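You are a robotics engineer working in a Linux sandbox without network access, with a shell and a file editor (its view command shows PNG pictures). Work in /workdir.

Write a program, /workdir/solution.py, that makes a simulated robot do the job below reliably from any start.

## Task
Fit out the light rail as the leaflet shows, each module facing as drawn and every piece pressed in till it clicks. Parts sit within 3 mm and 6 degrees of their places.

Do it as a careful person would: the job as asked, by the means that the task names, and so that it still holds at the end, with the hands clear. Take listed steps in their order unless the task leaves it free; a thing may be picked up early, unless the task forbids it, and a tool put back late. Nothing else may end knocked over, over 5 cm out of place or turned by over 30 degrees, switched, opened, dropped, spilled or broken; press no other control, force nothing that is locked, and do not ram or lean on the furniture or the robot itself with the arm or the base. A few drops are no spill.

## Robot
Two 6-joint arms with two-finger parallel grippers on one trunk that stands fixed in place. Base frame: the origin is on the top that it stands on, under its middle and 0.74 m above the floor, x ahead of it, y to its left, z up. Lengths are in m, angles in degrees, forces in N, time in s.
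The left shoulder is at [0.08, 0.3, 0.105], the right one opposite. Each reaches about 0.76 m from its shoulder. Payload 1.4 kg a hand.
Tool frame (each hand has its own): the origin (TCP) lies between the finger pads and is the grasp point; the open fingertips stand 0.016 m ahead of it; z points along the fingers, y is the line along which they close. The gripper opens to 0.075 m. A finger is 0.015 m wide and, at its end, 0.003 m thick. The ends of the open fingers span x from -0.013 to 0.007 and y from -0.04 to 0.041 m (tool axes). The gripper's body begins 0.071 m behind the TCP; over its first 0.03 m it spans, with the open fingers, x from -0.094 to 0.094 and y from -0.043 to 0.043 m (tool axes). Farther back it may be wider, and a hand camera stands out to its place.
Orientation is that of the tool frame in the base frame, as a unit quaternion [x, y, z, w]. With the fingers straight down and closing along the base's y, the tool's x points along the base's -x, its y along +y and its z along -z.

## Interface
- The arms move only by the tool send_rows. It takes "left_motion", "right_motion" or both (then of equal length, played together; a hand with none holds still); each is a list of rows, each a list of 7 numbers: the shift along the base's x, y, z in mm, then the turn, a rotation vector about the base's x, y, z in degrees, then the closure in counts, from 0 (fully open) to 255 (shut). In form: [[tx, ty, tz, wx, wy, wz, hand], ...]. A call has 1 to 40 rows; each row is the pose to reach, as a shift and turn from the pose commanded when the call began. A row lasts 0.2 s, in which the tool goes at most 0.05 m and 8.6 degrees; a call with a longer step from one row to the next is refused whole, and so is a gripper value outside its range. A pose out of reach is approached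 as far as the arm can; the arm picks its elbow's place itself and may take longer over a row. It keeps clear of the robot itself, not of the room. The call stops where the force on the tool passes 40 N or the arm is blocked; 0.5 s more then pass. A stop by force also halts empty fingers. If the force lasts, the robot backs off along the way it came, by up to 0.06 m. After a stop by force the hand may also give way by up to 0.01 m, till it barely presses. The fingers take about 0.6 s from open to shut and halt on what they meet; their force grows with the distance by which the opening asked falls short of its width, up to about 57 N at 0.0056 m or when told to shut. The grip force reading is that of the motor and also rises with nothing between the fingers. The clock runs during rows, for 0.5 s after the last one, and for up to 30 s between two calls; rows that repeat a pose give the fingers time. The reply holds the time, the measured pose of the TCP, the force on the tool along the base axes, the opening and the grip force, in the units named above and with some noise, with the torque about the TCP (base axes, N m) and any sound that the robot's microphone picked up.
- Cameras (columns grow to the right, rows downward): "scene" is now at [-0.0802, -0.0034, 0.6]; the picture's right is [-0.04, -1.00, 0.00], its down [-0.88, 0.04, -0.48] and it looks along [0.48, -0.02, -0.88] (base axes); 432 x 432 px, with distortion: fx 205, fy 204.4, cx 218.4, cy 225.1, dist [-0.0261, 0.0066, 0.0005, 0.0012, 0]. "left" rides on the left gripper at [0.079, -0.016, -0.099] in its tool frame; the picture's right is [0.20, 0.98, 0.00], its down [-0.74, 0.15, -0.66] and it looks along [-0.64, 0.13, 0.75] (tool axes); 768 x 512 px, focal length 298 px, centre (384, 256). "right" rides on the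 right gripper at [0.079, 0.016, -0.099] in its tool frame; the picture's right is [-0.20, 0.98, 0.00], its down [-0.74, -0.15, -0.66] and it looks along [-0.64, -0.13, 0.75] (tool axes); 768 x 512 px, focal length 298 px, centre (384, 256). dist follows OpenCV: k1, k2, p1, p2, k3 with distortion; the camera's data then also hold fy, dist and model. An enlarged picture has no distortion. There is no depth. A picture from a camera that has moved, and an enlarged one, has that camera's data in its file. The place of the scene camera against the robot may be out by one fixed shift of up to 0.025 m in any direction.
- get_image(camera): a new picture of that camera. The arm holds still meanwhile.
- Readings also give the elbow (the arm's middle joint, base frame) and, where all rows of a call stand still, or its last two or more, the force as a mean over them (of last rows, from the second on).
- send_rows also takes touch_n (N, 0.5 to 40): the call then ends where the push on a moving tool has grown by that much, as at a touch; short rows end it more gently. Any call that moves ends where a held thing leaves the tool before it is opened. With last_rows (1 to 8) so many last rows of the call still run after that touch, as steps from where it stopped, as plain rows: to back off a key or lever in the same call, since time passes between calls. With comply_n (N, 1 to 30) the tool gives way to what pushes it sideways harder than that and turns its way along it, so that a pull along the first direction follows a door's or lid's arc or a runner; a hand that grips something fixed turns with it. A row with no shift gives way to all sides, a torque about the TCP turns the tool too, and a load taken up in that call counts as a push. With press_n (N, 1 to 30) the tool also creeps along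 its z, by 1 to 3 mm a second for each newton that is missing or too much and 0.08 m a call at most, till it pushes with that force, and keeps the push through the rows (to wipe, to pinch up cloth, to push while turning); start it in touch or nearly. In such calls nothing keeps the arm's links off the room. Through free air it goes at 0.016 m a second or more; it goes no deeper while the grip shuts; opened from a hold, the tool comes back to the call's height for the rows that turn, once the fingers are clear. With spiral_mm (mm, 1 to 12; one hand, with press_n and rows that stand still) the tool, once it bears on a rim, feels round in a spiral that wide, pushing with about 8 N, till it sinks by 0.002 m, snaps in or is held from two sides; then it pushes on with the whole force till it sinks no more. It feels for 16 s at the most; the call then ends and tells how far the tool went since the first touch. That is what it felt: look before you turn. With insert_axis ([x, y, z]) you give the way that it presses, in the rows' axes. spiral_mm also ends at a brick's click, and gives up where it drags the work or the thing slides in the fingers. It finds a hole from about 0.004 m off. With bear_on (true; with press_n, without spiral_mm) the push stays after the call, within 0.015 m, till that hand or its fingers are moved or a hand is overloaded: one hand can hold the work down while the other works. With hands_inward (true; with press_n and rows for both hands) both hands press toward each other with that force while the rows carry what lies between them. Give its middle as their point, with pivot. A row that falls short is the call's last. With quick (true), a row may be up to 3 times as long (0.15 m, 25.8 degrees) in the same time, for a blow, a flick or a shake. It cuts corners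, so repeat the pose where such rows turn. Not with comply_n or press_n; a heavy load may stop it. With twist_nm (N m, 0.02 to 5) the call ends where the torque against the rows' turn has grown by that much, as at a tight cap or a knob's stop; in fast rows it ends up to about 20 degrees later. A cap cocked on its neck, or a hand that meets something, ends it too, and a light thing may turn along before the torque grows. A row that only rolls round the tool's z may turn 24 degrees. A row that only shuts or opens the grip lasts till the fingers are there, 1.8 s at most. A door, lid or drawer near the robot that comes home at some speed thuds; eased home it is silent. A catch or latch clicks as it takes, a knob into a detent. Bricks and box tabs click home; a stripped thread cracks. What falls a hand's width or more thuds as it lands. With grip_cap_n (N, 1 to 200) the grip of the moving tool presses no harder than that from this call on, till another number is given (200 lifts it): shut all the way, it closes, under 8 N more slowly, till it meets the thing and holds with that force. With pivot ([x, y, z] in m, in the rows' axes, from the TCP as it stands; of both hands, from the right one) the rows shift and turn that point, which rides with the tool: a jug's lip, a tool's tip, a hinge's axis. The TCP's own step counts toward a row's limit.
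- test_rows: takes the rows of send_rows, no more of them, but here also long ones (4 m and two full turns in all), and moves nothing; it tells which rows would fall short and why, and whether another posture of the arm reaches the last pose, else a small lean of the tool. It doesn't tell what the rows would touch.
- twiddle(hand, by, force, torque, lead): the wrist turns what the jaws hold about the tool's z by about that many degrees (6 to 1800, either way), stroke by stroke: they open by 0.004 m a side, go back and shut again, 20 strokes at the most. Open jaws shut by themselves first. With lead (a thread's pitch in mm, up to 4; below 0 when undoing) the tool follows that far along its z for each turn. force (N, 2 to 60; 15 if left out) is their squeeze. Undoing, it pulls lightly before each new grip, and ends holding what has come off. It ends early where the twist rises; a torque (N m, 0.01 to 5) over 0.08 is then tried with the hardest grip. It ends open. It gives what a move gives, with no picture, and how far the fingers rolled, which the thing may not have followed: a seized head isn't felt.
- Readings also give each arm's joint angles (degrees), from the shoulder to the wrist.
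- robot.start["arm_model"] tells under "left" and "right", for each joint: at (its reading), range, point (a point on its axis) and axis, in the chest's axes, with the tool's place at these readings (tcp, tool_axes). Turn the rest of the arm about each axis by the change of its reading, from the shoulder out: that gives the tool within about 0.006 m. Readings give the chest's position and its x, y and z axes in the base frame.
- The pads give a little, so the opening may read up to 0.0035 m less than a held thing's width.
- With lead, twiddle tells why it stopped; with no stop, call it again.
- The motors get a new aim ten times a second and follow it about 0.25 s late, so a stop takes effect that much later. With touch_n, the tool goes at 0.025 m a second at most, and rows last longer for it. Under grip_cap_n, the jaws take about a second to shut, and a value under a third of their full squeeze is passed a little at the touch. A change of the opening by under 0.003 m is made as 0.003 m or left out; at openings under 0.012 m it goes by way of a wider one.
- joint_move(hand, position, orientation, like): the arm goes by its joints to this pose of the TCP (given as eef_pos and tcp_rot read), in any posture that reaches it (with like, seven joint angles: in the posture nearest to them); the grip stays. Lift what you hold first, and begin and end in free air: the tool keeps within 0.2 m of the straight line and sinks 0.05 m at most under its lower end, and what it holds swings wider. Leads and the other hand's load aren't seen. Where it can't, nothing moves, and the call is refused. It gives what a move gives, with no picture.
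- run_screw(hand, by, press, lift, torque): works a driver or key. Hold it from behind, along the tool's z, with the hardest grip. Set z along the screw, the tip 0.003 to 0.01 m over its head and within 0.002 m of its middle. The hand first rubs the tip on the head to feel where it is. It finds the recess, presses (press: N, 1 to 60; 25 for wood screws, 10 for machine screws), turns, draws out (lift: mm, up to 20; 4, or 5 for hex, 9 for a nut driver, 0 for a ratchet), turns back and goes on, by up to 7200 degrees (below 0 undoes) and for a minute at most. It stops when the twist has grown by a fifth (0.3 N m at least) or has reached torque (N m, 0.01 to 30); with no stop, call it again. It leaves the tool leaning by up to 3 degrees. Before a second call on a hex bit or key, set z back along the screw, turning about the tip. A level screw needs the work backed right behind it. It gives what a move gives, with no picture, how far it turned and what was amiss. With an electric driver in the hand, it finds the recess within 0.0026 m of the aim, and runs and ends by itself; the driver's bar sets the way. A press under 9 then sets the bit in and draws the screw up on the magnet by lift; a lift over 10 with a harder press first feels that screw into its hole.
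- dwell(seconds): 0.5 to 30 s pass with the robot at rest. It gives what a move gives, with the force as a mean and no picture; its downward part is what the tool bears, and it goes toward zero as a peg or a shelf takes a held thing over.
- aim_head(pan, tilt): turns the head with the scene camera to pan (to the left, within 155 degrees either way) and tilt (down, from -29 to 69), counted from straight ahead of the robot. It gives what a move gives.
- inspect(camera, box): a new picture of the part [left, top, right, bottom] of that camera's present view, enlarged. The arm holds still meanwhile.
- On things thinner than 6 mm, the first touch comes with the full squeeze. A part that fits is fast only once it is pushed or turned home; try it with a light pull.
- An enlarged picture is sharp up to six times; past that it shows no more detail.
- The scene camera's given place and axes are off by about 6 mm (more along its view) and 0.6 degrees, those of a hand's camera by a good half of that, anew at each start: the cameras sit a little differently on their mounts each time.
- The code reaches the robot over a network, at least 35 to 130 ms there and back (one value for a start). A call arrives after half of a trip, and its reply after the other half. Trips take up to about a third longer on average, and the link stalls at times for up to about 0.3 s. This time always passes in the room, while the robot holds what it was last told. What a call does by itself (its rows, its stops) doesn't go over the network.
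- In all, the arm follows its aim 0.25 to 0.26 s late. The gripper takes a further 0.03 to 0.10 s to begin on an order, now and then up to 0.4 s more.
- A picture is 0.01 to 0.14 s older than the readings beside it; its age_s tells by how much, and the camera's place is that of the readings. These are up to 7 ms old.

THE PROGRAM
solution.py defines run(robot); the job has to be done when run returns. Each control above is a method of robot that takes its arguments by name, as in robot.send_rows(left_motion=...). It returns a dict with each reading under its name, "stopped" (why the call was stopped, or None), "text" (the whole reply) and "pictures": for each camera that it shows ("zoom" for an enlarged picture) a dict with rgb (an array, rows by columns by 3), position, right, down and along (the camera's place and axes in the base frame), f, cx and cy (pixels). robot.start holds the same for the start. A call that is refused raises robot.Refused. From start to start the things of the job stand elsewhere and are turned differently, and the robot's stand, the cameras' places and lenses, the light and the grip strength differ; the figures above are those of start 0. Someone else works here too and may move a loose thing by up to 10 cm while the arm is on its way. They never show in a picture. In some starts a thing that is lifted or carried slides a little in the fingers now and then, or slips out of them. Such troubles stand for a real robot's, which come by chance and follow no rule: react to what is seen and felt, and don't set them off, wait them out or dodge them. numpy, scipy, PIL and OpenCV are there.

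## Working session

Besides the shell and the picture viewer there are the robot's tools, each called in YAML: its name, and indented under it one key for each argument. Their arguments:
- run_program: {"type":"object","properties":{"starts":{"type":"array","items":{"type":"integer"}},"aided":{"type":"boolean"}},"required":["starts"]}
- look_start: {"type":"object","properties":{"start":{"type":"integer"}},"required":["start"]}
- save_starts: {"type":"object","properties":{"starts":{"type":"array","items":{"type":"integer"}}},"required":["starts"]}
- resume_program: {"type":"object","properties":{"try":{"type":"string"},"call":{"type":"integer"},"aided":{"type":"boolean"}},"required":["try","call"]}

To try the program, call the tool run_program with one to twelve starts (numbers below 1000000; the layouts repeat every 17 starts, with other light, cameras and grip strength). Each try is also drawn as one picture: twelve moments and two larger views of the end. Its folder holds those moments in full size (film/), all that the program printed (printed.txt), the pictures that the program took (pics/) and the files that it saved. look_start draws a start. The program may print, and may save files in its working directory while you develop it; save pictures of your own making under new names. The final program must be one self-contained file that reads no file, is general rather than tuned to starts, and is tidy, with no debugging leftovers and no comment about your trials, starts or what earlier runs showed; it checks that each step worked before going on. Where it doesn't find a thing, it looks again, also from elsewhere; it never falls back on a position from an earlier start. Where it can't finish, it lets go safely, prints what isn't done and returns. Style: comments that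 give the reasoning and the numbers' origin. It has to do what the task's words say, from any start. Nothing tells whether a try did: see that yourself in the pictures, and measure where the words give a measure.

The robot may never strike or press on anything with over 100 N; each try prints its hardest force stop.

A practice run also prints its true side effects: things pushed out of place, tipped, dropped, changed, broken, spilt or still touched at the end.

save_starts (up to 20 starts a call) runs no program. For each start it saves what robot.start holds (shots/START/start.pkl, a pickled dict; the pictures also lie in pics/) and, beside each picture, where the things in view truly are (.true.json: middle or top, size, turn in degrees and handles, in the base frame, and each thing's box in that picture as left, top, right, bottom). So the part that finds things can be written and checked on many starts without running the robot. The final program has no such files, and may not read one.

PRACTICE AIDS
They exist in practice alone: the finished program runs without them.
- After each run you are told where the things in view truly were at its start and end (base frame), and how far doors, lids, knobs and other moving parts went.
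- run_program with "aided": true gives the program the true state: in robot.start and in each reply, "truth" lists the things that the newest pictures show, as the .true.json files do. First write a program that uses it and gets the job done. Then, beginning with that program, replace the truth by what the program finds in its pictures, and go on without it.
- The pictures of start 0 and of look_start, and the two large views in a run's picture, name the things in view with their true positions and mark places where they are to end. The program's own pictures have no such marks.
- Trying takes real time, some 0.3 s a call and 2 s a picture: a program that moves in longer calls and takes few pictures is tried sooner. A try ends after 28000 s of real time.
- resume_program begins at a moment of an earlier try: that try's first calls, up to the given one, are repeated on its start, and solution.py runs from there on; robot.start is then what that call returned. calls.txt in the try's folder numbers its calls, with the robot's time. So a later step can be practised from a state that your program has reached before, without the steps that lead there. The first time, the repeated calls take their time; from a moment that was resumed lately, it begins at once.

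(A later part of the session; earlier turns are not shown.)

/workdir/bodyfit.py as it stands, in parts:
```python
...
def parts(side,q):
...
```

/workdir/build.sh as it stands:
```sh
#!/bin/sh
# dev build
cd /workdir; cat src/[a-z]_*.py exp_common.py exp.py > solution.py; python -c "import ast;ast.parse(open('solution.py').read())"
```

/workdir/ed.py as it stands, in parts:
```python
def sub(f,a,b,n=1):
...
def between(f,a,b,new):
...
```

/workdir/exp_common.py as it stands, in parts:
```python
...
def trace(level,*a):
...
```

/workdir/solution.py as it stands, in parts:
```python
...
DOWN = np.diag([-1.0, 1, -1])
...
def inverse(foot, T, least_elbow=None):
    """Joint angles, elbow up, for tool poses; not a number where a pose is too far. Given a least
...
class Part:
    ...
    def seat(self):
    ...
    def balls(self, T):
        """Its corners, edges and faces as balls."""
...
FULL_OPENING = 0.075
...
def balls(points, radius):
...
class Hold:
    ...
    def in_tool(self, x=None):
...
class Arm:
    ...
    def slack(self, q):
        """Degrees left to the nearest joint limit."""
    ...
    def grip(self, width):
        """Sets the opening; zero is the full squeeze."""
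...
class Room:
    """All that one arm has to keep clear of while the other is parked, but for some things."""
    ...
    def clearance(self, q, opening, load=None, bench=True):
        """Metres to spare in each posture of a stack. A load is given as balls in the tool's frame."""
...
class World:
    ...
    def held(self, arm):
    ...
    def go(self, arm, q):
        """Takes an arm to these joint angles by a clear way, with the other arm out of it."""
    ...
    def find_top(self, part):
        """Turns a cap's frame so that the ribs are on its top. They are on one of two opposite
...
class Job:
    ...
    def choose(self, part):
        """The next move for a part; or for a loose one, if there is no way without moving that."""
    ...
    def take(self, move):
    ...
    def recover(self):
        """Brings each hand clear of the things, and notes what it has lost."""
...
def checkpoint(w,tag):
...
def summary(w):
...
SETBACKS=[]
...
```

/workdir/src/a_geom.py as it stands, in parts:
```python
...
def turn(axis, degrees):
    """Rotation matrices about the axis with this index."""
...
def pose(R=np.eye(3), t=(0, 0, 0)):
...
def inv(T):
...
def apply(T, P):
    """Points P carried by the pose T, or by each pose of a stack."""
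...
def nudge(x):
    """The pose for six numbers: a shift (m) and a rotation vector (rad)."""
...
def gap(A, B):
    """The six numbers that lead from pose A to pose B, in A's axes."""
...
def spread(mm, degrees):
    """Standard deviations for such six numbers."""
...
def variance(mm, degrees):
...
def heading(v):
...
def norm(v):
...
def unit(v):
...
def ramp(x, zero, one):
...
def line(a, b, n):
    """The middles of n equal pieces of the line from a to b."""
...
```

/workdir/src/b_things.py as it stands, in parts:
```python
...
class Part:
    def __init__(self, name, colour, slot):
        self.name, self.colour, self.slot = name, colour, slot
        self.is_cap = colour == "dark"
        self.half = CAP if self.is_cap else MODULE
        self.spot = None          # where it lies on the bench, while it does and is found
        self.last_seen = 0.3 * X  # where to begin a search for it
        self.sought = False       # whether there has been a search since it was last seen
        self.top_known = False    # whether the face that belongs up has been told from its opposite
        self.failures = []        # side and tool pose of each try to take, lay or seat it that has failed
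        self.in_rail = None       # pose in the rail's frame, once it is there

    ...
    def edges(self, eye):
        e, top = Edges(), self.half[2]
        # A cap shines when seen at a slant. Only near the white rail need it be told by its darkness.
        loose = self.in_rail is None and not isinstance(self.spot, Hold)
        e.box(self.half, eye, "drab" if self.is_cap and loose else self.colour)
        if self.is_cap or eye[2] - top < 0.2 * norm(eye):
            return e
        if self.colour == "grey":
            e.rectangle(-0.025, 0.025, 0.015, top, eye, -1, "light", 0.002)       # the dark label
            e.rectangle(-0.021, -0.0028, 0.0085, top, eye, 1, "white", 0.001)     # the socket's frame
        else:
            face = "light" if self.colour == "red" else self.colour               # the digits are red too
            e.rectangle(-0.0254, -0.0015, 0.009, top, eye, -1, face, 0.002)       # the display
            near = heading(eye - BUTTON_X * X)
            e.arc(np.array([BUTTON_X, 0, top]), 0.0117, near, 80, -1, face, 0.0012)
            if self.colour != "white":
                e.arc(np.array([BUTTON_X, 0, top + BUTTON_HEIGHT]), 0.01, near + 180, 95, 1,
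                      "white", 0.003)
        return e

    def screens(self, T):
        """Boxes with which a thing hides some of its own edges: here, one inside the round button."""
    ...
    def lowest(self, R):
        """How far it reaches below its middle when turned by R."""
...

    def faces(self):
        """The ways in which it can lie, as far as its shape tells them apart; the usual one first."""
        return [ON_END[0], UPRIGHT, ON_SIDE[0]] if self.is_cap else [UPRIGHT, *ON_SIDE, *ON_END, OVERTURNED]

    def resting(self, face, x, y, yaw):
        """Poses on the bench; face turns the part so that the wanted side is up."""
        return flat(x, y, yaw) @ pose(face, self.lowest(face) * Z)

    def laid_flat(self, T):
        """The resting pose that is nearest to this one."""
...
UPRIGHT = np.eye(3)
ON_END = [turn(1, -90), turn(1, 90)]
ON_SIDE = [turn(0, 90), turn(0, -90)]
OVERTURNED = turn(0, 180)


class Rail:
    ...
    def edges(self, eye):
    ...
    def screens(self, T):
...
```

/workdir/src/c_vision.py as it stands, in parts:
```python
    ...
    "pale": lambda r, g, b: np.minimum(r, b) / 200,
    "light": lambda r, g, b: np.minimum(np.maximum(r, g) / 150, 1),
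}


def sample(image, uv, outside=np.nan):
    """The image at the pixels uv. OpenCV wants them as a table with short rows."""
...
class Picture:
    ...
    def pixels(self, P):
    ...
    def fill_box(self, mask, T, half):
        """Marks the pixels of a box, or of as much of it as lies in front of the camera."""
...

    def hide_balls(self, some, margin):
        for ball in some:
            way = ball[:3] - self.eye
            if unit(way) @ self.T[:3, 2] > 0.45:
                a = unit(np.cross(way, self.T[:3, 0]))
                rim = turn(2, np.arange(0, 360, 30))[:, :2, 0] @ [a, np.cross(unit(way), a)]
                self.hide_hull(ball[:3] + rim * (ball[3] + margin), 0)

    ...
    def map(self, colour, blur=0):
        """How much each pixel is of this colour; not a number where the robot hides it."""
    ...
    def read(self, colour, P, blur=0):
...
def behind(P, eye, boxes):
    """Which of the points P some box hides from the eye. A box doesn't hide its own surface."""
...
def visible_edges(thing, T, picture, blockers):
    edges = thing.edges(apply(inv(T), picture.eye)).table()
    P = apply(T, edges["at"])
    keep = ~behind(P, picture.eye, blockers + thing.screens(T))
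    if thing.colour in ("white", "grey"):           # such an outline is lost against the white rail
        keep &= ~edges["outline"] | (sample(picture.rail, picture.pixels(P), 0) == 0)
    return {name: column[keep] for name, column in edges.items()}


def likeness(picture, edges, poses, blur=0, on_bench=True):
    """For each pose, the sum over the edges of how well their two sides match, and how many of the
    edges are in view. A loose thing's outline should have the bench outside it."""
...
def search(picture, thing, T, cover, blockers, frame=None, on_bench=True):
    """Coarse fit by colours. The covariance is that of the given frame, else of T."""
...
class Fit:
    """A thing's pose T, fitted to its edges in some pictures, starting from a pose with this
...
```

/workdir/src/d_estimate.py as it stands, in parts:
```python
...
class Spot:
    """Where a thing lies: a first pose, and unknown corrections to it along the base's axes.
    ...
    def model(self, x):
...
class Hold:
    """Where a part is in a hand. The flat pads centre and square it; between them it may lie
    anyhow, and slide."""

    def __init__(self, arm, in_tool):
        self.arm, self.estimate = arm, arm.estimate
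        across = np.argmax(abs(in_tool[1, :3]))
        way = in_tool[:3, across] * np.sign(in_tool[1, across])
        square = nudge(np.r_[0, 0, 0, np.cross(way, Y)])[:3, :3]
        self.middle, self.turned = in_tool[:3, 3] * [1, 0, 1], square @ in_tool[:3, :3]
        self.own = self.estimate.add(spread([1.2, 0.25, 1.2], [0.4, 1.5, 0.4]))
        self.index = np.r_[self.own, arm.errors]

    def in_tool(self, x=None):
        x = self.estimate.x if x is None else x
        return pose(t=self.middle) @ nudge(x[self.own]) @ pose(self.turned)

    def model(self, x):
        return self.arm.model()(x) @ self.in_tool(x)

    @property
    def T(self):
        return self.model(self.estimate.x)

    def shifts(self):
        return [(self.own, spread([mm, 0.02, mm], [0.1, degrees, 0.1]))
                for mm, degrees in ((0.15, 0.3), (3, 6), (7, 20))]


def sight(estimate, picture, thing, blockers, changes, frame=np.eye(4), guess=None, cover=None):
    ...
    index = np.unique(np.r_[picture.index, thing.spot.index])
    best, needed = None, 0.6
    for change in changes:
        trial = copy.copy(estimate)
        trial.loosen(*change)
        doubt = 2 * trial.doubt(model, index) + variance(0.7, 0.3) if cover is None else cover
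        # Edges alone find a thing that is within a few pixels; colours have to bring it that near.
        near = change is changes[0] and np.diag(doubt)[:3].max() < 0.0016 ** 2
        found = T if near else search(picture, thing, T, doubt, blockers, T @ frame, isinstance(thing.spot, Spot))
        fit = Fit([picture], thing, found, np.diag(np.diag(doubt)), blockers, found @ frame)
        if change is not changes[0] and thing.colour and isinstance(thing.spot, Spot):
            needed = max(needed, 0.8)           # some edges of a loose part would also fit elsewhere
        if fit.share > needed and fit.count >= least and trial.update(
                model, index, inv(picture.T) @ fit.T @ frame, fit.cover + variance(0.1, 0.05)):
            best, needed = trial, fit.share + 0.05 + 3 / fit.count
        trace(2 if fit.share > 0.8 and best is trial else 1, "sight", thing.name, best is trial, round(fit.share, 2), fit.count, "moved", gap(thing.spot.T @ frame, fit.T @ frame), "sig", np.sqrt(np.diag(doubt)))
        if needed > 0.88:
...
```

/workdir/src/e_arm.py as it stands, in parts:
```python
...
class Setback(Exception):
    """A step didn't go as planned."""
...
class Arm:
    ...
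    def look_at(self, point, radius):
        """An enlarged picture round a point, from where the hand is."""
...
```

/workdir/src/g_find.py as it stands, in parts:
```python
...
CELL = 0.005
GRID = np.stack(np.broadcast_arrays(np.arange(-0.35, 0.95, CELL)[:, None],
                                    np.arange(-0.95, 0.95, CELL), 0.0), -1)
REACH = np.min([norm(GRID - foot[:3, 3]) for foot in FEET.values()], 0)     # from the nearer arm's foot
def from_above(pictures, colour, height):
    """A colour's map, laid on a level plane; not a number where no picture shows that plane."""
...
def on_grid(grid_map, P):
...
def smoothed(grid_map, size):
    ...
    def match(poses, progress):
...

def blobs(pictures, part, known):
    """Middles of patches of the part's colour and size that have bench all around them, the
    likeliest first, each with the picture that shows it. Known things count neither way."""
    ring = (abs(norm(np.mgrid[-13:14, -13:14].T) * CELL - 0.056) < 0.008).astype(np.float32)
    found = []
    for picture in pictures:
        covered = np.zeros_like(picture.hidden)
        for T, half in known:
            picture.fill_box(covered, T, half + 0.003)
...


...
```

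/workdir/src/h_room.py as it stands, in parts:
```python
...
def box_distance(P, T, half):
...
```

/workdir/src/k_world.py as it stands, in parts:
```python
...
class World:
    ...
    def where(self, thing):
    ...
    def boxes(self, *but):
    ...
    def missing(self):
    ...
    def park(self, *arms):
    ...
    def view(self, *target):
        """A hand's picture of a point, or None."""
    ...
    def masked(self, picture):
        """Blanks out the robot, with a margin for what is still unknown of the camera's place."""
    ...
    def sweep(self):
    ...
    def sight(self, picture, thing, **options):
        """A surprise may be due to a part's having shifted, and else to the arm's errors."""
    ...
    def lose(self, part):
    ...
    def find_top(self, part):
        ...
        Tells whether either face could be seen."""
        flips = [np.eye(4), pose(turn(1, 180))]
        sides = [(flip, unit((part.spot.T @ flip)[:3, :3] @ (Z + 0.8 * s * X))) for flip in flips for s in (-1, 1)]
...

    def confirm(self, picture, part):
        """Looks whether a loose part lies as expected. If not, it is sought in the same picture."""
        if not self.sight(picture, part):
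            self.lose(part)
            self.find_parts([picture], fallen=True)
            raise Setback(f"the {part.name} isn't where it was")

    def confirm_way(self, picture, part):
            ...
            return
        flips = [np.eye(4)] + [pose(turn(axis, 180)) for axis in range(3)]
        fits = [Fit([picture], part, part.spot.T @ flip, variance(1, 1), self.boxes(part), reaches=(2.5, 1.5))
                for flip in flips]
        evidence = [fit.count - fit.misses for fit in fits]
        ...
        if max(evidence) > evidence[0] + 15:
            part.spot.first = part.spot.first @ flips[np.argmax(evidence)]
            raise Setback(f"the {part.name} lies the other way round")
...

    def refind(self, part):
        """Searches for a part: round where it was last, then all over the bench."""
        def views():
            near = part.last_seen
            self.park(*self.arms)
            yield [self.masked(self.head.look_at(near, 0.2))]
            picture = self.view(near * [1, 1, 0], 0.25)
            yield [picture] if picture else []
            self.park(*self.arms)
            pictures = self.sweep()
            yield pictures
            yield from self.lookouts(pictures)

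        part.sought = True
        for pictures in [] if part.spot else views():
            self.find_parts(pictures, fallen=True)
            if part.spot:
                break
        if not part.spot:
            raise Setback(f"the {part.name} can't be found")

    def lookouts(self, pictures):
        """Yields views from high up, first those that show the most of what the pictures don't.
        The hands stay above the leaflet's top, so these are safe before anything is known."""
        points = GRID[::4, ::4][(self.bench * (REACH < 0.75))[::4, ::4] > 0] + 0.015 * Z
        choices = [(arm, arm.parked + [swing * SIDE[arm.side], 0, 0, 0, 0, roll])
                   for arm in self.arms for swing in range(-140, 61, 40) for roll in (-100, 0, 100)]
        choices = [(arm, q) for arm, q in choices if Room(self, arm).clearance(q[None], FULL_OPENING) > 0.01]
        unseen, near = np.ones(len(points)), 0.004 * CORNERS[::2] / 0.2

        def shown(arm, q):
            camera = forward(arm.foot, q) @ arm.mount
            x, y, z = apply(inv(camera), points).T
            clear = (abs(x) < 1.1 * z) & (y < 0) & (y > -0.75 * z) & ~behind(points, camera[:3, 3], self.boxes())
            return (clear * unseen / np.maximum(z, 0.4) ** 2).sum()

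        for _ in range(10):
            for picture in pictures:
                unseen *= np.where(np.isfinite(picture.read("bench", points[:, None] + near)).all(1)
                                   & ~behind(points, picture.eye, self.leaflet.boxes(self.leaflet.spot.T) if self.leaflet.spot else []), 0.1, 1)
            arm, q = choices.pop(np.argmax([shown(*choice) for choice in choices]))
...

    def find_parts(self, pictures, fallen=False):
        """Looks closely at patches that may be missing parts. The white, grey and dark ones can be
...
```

View /workdir/v/drops3.png

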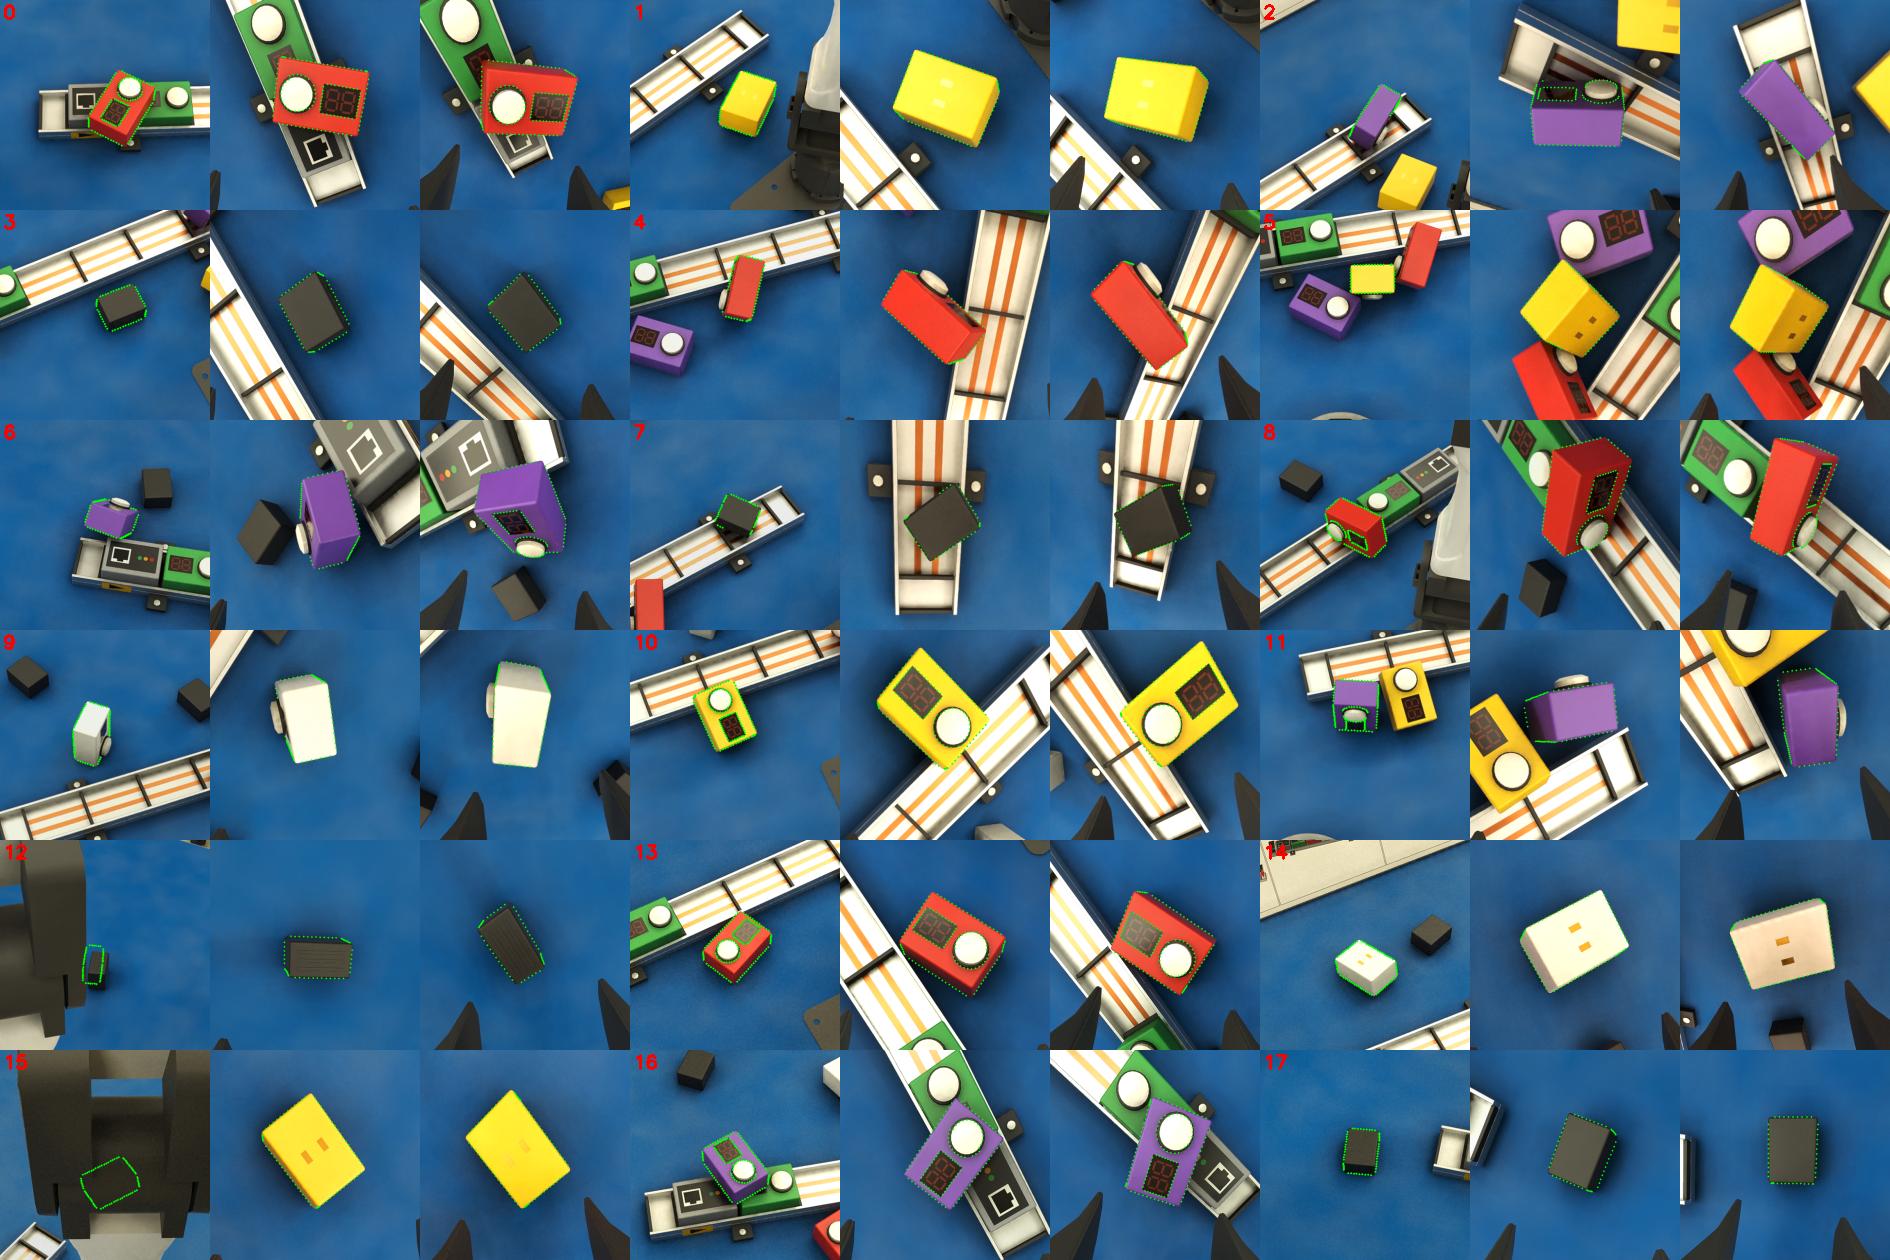

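```bash
cd /workdir && cp -r src bak/src_r037 && cat ed.py && cat > /tmp/e1.py <<'EOF'
exec(open('/workdir/ed.py').read())
between('b','    def faces(self):','    def resting(self','')
sub('b','''        self.spot = None          # where''','''        self.usual_face = ON_END[0] if self.is_cap else UPRIGHT       # how it lies at first
        self.spot = None          # where''')
sub('b','''        # A cap shines when seen at a slant. Only near the white rail need it be told by its darkness.
''','''        # A cap shines when seen at a slant, so away from the rail any drab colour will do for it.
''')
sub('b','''OVERTURNED = turn(0, 180)
''','''OVERTURNED = turn(0, 180)
FLIPS = [np.eye(4)] + [pose(turn(axis, 180)) for axis in range(3)]      # these leave a box's shape alone
''')
sub('c','''    keep = ~behind(P, picture.eye, blockers + thing.screens(T))
    if thing.colour in ("white", "grey"):           # such an outline is lost against the white rail
        keep &= ~edges["outline"] | (sample(picture.rail, picture.pixels(P), 0) == 0)
''','''    keep = ~behind(P, picture.eye, blockers + thing.screens(T))
    # Against the white rail, a light outline is lost, and a dark one shows only by its darkness.
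    against_rail = edges["outline"] & (sample(picture.rail, picture.pixels(P), 0) > 0)
    if thing.colour in ("white", "grey"):
        keep &= ~against_rail
    elif thing.colour == "dark":
        edges["colour"][against_rail] = "dark"
''')
sub('d','''    anyhow, and slide."""
''','''    anyhow, and slide."""
    level = False
''')
sub('d','T @ frame, isinstance(thing.spot, Spot))','T @ frame, thing.spot.level)')
between('g','def blobs(pictures, part, known):','\0','''def patches(pictures, part, known, bench_top):
    """Middles of patches of the part's colour and size that have bench all around them, the
    likeliest first, each with the picture that shows it. Known things count neither way."""
    ring = (abs(norm(np.mgrid[-13:14, -13:14].T) * CELL - 0.056) < 0.008).astype(np.float32)
    found, kept = [], []
    for picture in pictures:
        uv, covered = picture.pixels(GRID + 0.015 * Z), picture.covered(known)
        colour, bench = (sample(np.where(covered, np.nan, picture.map(c)), uv) for c in (part.colour, "bench"))
        around, seen = (cv2.filter2D(np.nan_to_num(m), -1, ring / ring.sum()) for m in (bench, 1 + 0 * bench))
        score = smoothed(colour, 0.025 if part.is_cap else 0.045) * ramp(around / (seen + 0.08), 0.45, 0.85)
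        peaks = (score == cv2.dilate(score, np.ones((7, 7)))) & (score > 0.1) & (REACH < 0.8) & (bench_top > 0)
        found += [(value, point + 0.015 * Z, picture) for value, point in zip(score[peaks], GRID[peaks])]
    found.sort(key=lambda entry: -entry[0])
    for value, point, picture in found:
        if value > found[0][0] / 2 and all(norm(point - other) > 0.03 for other, _ in kept):
            kept.append((point, picture))
    return kept[:4]


def match_lying(picture, part, middle, blockers):
    """The best pose of a part that lies in the usual way near there, and how well it matches (0 to 1)."""
    offsets = pose(t=np.mgrid[-3:4, -3:4, :1].reshape(3, -1).T * 0.004)
    blur = round(0.0015 * picture.f / norm(middle - picture.eye))
    cover = variance(abs(part.usual_face.T @ [3, 3, 1]), abs(part.usual_face.T @ [0.3, 0.3, 8]))
    tried, results = [], []
    for yaw in range(0, 180 if part.is_cap else 360, 15):
        T = part.resting(part.usual_face, *middle[:2], yaw)
        total, count = likeness(picture, visible_edges(part, T, picture, blockers), offsets @ T, blur)
        tried.append(((total / (count + 15)).max(), (offsets @ T)[np.argmax(total / (count + 15))]))
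    for _ in range(5):
        _, T = max(tried, key=lambda entry: entry[0])
        tried = [entry for entry in tried if norm(gap(entry[1], T)[3:]) > np.radians(35)] or tried
        fit = Fit([picture], part, search(picture, part, T, cover, blockers), cover, blockers)
        total, count = likeness(picture, visible_edges(part, fit.T, picture, blockers), fit.T[None])
        results.append((fit.share * total[0] / (count[0] + 15), part.laid_flat(fit.T)))
    trace(2, "match", part.name, [(round(float(v), 2), round(heading(T[:3, 1]))) for v, T in results])
    return max(results, key=lambda result: result[0])


def fallen_poses(pictures, part, middle, known):
    """Different poses, at any tilt and up to 3 cm from there, in which the part's box covers the
    most of its colour and the least of others. Forty of them climb side by side."""
    draw, views = np.random.default_rng(0), []
    for picture in pictures:
        P = middle + np.mgrid[-15:16, -15:16].reshape(2, -1).T * 0.004 @ picture.T[:3, :2].T
        worth = picture.read(part.colour, P, round(0.001 * picture.f / norm(middle - picture.eye))) - 0.35
        if part.colour in NEUTRAL:          # known things have these colours, too
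            worth = np.where(sample(picture.covered(known), picture.pixels(P), 0), np.minimum(worth, 0.2), worth)
        views.append((picture.eye[None], (P - picture.eye).T, np.nan_to_num(worth)))

    def score(poses, step=1):
        T, total = inv(poses), 3000 * np.minimum(poses[:, 2, 3] - part.lowest(poses[:, :3, :3]) + 0.001, 0)
        for eye, rays, worth in views:
            slowness = 1 / (T[:, :3, :3] @ rays[:, ::step] + 1e-9)
            halfway, reach = -np.swapaxes(apply(T, eye), 1, 2) * slowness, part.half[:, None] * abs(slowness)
            total += step * (((halfway - reach).max(1) < (halfway + reach).min(1)) @ worth[::step])
        return total

    poses = pose(Rotation.from_quat(draw.normal(size=(3000, 4))).as_matrix(),
                 middle * [1, 1, 0] + draw.uniform([-0.03, -0.03, 0.01], [0.03, 0.03, 0.055], (3000, 3)))
    poses = poses[np.argsort(-score(poses, 3))[:40]]
    for width in 0.85 ** np.arange(14):
        steps = draw.normal(size=(40, 16, 6)) * width * spread(4, 14) * (np.arange(16) > 0)[:, None]
        tries = poses[:, None] @ nudge(steps.reshape(-1, 6)).reshape(40, 16, 4, 4)
        poses = np.array([some[np.argmax(score(some))] for some in tries])
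    kept = []
    for T in poses[np.argsort(-score(poses))]:
        if all(norm(gap(T @ np.array(FLIPS), other)[:, 3:]).min() > np.radians(20) for other in kept):
            kept.append(T)
    return kept[:5]


def match_fallen(pictures, part, middle, known):
    """Of those poses and their flips, the one with which the most edges agree: a fit for each picture."""
    cover = variance(2, 4)
    return max(([Fit([picture], part, search(picture, part, T @ flip, cover, known, on_bench=False), cover, known)
                 for picture in pictures]
                for T in fallen_poses(pictures, part, middle, known) for flip in FLIPS[:1 if part.is_cap else 4]),
               key=lambda fits: sum(fit.count - fit.misses for fit in fits))
''')
sub('c','''    def hide_balls(self''','''    def covered(self, boxes):
        mask = np.zeros_like(self.hidden)
        for T, half in boxes:
            self.fill_box(mask, T, half + 0.003)
        return mask

    def hide_balls(self''')
sub('c','''    "light": lambda r, g, b: np.minimum(np.maximum(r, g) / 150, 1),
}
''','''    "light": lambda r, g, b: np.minimum(np.maximum(r, g) / 150, 1),
}
NEUTRAL = ("white", "grey", "dark")       # parts of these colours can be taken for each other at a glance
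''')
sub('k','''        """Looks whether a loose part lies as expected. If not, it is sought in the same picture."""
        if not self.sight(picture, part):
            self.lose(part)
            self.find_parts([picture], fallen=True)
''','''        """Looks whether a loose part lies as expected."""
        if not self.sight(picture, part):
            self.lose(part)
''')
sub('k','''        flips = [np.eye(4)] + [pose(turn(axis, 180)) for axis in range(3)]
        fits = [Fit([picture], part, part.spot.T @ flip, variance(1, 1), self.boxes(part), reaches=(2.5, 1.5))
                for flip in flips]''','''        fits = [Fit([picture], part, part.spot.T @ flip, variance(1, 1), self.boxes(part), reaches=(2.5, 1.5))
                for flip in FLIPS]''')
sub('k','part.spot.first @ flips[np.argmax(evidence)]','part.spot.first @ FLIPS[np.argmax(evidence)]')
sub('k','flips = [np.eye(4), pose(turn(1, 180))]','flips = FLIPS[::2]')
between('k','    def refind(self, part):','    def lookouts(','''    def refind(self, part):
        """Searches for a part that has been moved or has fallen."""
        part.sought, examined = True, []
        for point in self.suspects(part):
            if all(norm(point - other) > 0.025 for other in examined):
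                examined.append(point)
                if self.examine(part, point):
                    return
        raise Setback(f"the {part.name} can't be found")

    def suspects(self, part):
        """Yields places where it may be: near where it was last, anywhere on the bench, on the rail,
        where it doesn't show as a patch, and where the head can't see."""
        def spotted(pictures):
            return [point for point, _ in patches(pictures, part, self.boxes(), self.bench)]

        self.park(*self.arms)
        yield from spotted([self.masked(self.head.look_at(part.last_seen, 0.2))])
        self.park(*self.arms)
        pictures = self.sweep()
        yield from spotted(pictures)
        picture = self.view(part.last_seen * [1, 1, 0] + 0.04 * Z, 0.25)
        yield from spotted([picture] if picture else [])
        along = apply(self.rail.spot.T, line((-0.23, 0, 0.04), (0.23, 0, 0.04), 21))
        colour = on_grid(smoothed(from_above(pictures, part.colour, 0.035), 0.025), along)
        yield from along[np.argsort(norm(along - part.last_seen) - colour)][:21 if part.colour in NEUTRAL else 4]
        for views in self.lookouts(pictures):
            yield from spotted(views)

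    def examine(self, part, point):
        """Looks from two sides whether a part is near a point, in whatever way it may lie there."""
        pictures, aside = [], 0.5 * turn(2, self.draw.uniform(0, 360)) @ X
        for facing in (unit(Z + aside), unit(Z - aside)):
            picture = self.view(point, 0.2, facing, 25) or self.view(point, 0.2)
            if picture:
                self.sight(picture, self.rail)
                pictures.append(self.masked(picture.camera.look_at(point, 0.07)))
        fits = match_fallen(pictures, part, point, self.boxes()) if pictures else []
        trace(1, "examine", part.name, point, [(round(fit.share, 2), fit.count, fit.T[:3, 3] * 1000, round(np.degrees(np.arccos(fit.T[2, 2])))) for fit in fits])
        if not fits or min(fit.share for fit in fits) < 0.75 or self.taken(fits[0].T):
            return False
        part.spot, part.top_known = Spot(self.estimate, fits[0].T, 10, 5, level=False), not part.is_cap
        if not all(self.sight(picture, part, guess=fit.T, cover=variance(1.5, 2)) for picture, fit in zip(pictures, fits)):
            part.spot = None
            return False
        lying = part.laid_flat(part.spot.T)
        off = gap(lying, part.spot.T)
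        trace(1, "fallen", off)
        if norm(off[:3]) < 0.005 and norm(off[3:]) < np.radians(5):
            part.spot = Spot(self.estimate, lying, 4, 3)
        return True

    def taken(self, T):
        """Whether a known thing is where a part would have its middle."""
        return min(box_distance(T[:3, 3], *box) for box in self.boxes()) < 0.002

''')
between('k','    def find_parts(self','\0','''    def find_parts(self, pictures):
        """Looks closely at patches that may be missing parts. Those of neutral colours come last,
        and the best matches are taken first."""
        for picture in pictures:
            picture.T = picture.model(self.estimate.x)
        closer = []
        for neutral in (False, True):
            matches = []
            for part in {part.colour: part for part in self.missing() if (part.colour in NEUTRAL) == neutral}.values():
                for point, picture in patches(pictures, part, self.boxes(), self.bench):
                    close = next((close for at, close in closer if norm(at - point) < 0.02), None)
                    if close is None:
                        close = self.masked(picture.camera.look_at(point, 0.07))
                        closer.append((point, close))
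                    matches.append((*match_lying(close, part, point, self.boxes()), close, part.colour))
            trace(2, "matches", [(round(m[0], 2), m[3], m[1] is not None and m[1][:2, 3].round(2).tolist()) for m in matches])
            for quality, T, close, colour in sorted(matches, key=lambda match: -match[0]):
                part = next((part for part in self.missing() if part.colour == colour), None)
                if part and quality > 0.3 and not self.taken(T):
                    part.spot, part.top_known = Spot(self.estimate, T), not part.is_cap
                    if not self.sight(close, part, cover=variance(3, 3)):
                        part.spot = None
''')
EOF
cat ck.py
```

```text
def sub(f,a,b,n=1):
    f=f if '/' in f or f.endswith('.py') else [x for x in __import__('glob').glob('/workdir/src/%s_*.py'%f)][0]
    s=open(f).read()
    assert s.count(a)>=1,(f,a)
    if n==1: assert s.count(a)==1,(f,a,s.count(a))
    open(f,'w').write(s.replace(a,b))
def between(f,a,b,new):
    f=[x for x in __import__('glob').glob('/workdir/src/%s_*.py'%f)][0]
    s=open(f).read()
    assert s.count(a)==1,(f,a,s.count(a))
    i=s.index(a);j=s.index(b,i+1) if b else len(s)
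    open(f,'w').write(s[:i]+new+s[j:])
# helpers: load a checkpoint
exec(open('/workdir/dev.py').read());exec(open('/workdir/exp.py').read())
LEVEL=int(os.environ.get('L',0));OUT=sys.stdout;T0=time.time();checkpoint(None,'')
def load(d,n): return pickle.load(open(f'/workdir/runs/{d}/ck_{n}.pkl','rb'))
```

```bash
cd /workdir && sed -i "s/'\\\\0'/None/" /tmp/e1.py && cat >> /tmp/e1.py <<'EOF'
sub('k','''    def taken(self, T):
        """Whether a known thing is where a part would have its middle."""
        return min(box_distance(T[:3, 3], *box) for box in self.boxes()) < 0.002
''','''    def room_at(self, T):
        """How far a pose's origin is from the nearest known thing."""
        return min(box_distance(T[:3, 3], *box) for box in self.boxes())
''')
sub('k','or self.taken(fits[0].T):','or self.room_at(fits[0].T) < -0.002:')
sub('k','and not self.taken(T):','and self.room_at(T) > 0.005:')
EOF
python /tmp/e1.py && cat > exp_drop2.py <<'EOF'
def go_on(w):
    """dev: drops parts on purpose over the rail, then carries on normally"""
    job=Job(w);draw=np.random.default_rng(int(w.link.readings['left_eef_pos'][0]*1e4)+int(w.rail.spot.T[0,3]*1e4)+int(open('/workdir/nfit.txt').read()))
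    for part in w.parts:
        if part.in_rail is not None: continue
        if draw.uniform()<0.5 and not getattr(part,'dropped',0):
          try:
            move=job.choose(part) if part.top_known or w.find_top(part) else job.aside(part)
            job.take(move);arm=move.arm;held=move.part
            for _ in range(300):
                p=apply(w.rail.spot.T,[draw.uniform(-0.21,0.21),draw.uniform(-0.03,0.03),draw.uniform(0.075,0.10)])
                T=pose(turn(2,draw.uniform(0,360))@turn(1,draw.uniform(-40,40))@DOWN,p)
                q=inverse(arm.foot,T)
                if arm.slack(q)>5 and Room(w,arm,held).clearance(q[None],0.075,held.balls(held.spot.in_tool()))[0]>0.008:
                    w.go(arm,q);arm.grip(FULL_OPENING);w.lose(held);held.last_seen=(w.rail.spot.T@part.seat())[:3,3]+0.06*Z
                    w.park(arm);w.head.look_at(p,0.25)
                    tr=min([t for t in w.link.readings['truth'] if t['name'].split()[0]==('end' if held.is_cap else held.name.split()[0])],key=lambda t:norm(t['centre']-p),default={})
                    print('DROP',held.name,tr.get('centre'),tr.get('tilt'));part.dropped=1;checkpoint(w,'dropped');SETBACKS.append('DROP');break
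          except Setback as e:
            print('setback',e);job.recover()
        ok=job.fit(part);checkpoint(w,part.name+' '+str(ok))
        if not ok: break
    w.park(*w.arms)
    summary(w)
EOF
./build.sh; cat exp_drop2.py >> solution.py; echo 1 > nfit.txt; grep -n "faces()\|match_part\|blobs(" src/*.py
```

```text
(no output)
```

run_program:
  starts: [88,90,91]
  aided: true

```text
start 88: the program ran to its end; ended at 953 s after 627 calls; force stops 0; side effects: none; picture: runs/038_start88/film.png
truly, at the start (base frame, m): feed module middle [0.221, -0.075, 0.013], turned 144.0 degrees; green light module middle [0.114, -0.143, 0.016], turned 109.0 degrees; red light module middle [0.523, 0.716, 0.016], turned 74.0 degrees; white light module middle [0.372, 0.04, 0.016], turned -74.0 degrees; yellow light module middle [0.532, 0.546, 0.016], turned -177.0 degrees; purple light module middle [0.329, 0.332, 0.016], turned -91.0 degrees; end cap middle [0.422, 0.15, 0.011], turned 101.0 degrees; end cap middle [0.178, 0.014, 0.011], turned -70.0 degrees; light rail leaflet middle [0.633, -0.029, 0.133], turned -130.0 degrees
truly, at the end (base frame, m): feed module middle [0.488, 0.368, 0.021], turned -135.0 degrees; green light module middle [0.444, 0.324, 0.024], turned -135.0 degrees; red light module middle [0.4, 0.28, 0.024], turned -135.0 degrees; white light module middle [0.357, 0.236, 0.024], turned -135.0 degrees; yellow light module middle [0.312, 0.192, 0.024], turned -135.0 degrees; purple light module middle [0.268, 0.148, 0.024], turned -135.0 degrees; end cap middle [0.238, 0.117, 0.024], turned -135.0 degrees; end cap middle [0.519, 0.399, 0.023], turned 45.0 degrees
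DONE {'DROP': 5} real 547

start 90: the program ran to its end; ended at 1532 s after 904 calls; force stops 0; side effects: none; picture: runs/038_start90/film.png
truly, at the start (base frame, m): feed module middle [0.247, -0.16, 0.013], turned -131.0 degrees; green light module middle [-0.044, 0.149, 0.016], turned 101.0 degrees; red light module middle [0.245, 0.269, 0.016], turned -80.0 degrees; white light module middle [0.331, 0.13, 0.016], turned 131.0 degrees; yellow light module middle [0.625, 0.195, 0.016], turned 10.0 degrees; purple light module middle [0.453, 0.044, 0.016], turned 79.0 degrees; end cap middle [0.494, 0.481, 0.011], turned 106.0 degrees; end cap middle [0.307, 0.024, 0.011], turned 138.0 degrees; light rail leaflet middle [0.536, -0.091, 0.133], turned -135.0 degrees
truly, at the end (base frame, m): feed module middle [0.417, 0.297, 0.021], turned -135.0 degrees; green light module middle [0.374, 0.253, 0.024], turned -135.0 degrees; red light module middle [0.329, 0.209, 0.025], turned -135.0 degrees; white light module middle [0.285, 0.165, 0.024], turned -135.0 degrees; yellow light module middle [0.242, 0.122, 0.024], turned -135.0 degrees; purple light module middle [0.198, 0.078, 0.024], turned -135.0 degrees; end cap middle [0.448, 0.328, 0.023], turned 45.0 degrees; end cap middle [0.167, 0.047, 0.023], turned 45.0 degrees
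DONE {'DROP': 4, "the purple module can't be found": 2, "the purple module isn't where it was": 2, "the first end cap can't be found": 1} real 822

start 91: the program ran to its end; ended at 931 s after 601 calls; force stops 0; side effects: none; picture: runs/038_start91/film.png
truly, at the start (base frame, m): feed module middle [0.38, -0.286, 0.013], turned 92.0 degrees; green light module middle [0.166, -0.496, 0.016], turned -6.0 degrees; red light module middle [0.297, -0.072, 0.016], turned -149.0 degrees; white light module middle [0.327, -0.496, 0.016], turned -45.0 degrees; yellow light module middle [0.21, 0.16, 0.016], turned -138.0 degrees; purple light module middle [0.166, -0.016, 0.016], turned -125.0 degrees; end cap middle [0.294, -0.22, 0.011], turned -12.0 degrees; end cap middle [0.339, 0.043, 0.011], turned 103.0 degrees; light rail leaflet middle [0.572, -0.056, 0.133], turned -97.0 degrees
truly, at the end (base frame, m): feed module middle [0.235, 0.055, 0.021], turned -90.0 degrees; green light module middle [0.235, -0.007, 0.024], turned -90.0 degrees; red light module middle [0.235, -0.069, 0.024], turned -90.0 degrees; white light module middle [0.235, -0.132, 0.025], turned -90.0 degrees; yellow light module middle [0.235, -0.193, 0.024], turned -90.0 degrees; purple light module middle [0.235, -0.255, 0.024], turned -90.0 degrees; end cap middle [0.235, -0.299, 0.023], turned 90.0 degrees; end cap middle [0.235, 0.099, 0.023], turned -90.0 degrees
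DONE {'DROP': 3, "the green module isn't where it was": 1, 'the right arm stopped: stopped in row 32 (rig': 1, 'the right arm stopped: stopped in row 25 (rig': 1} real 551
```

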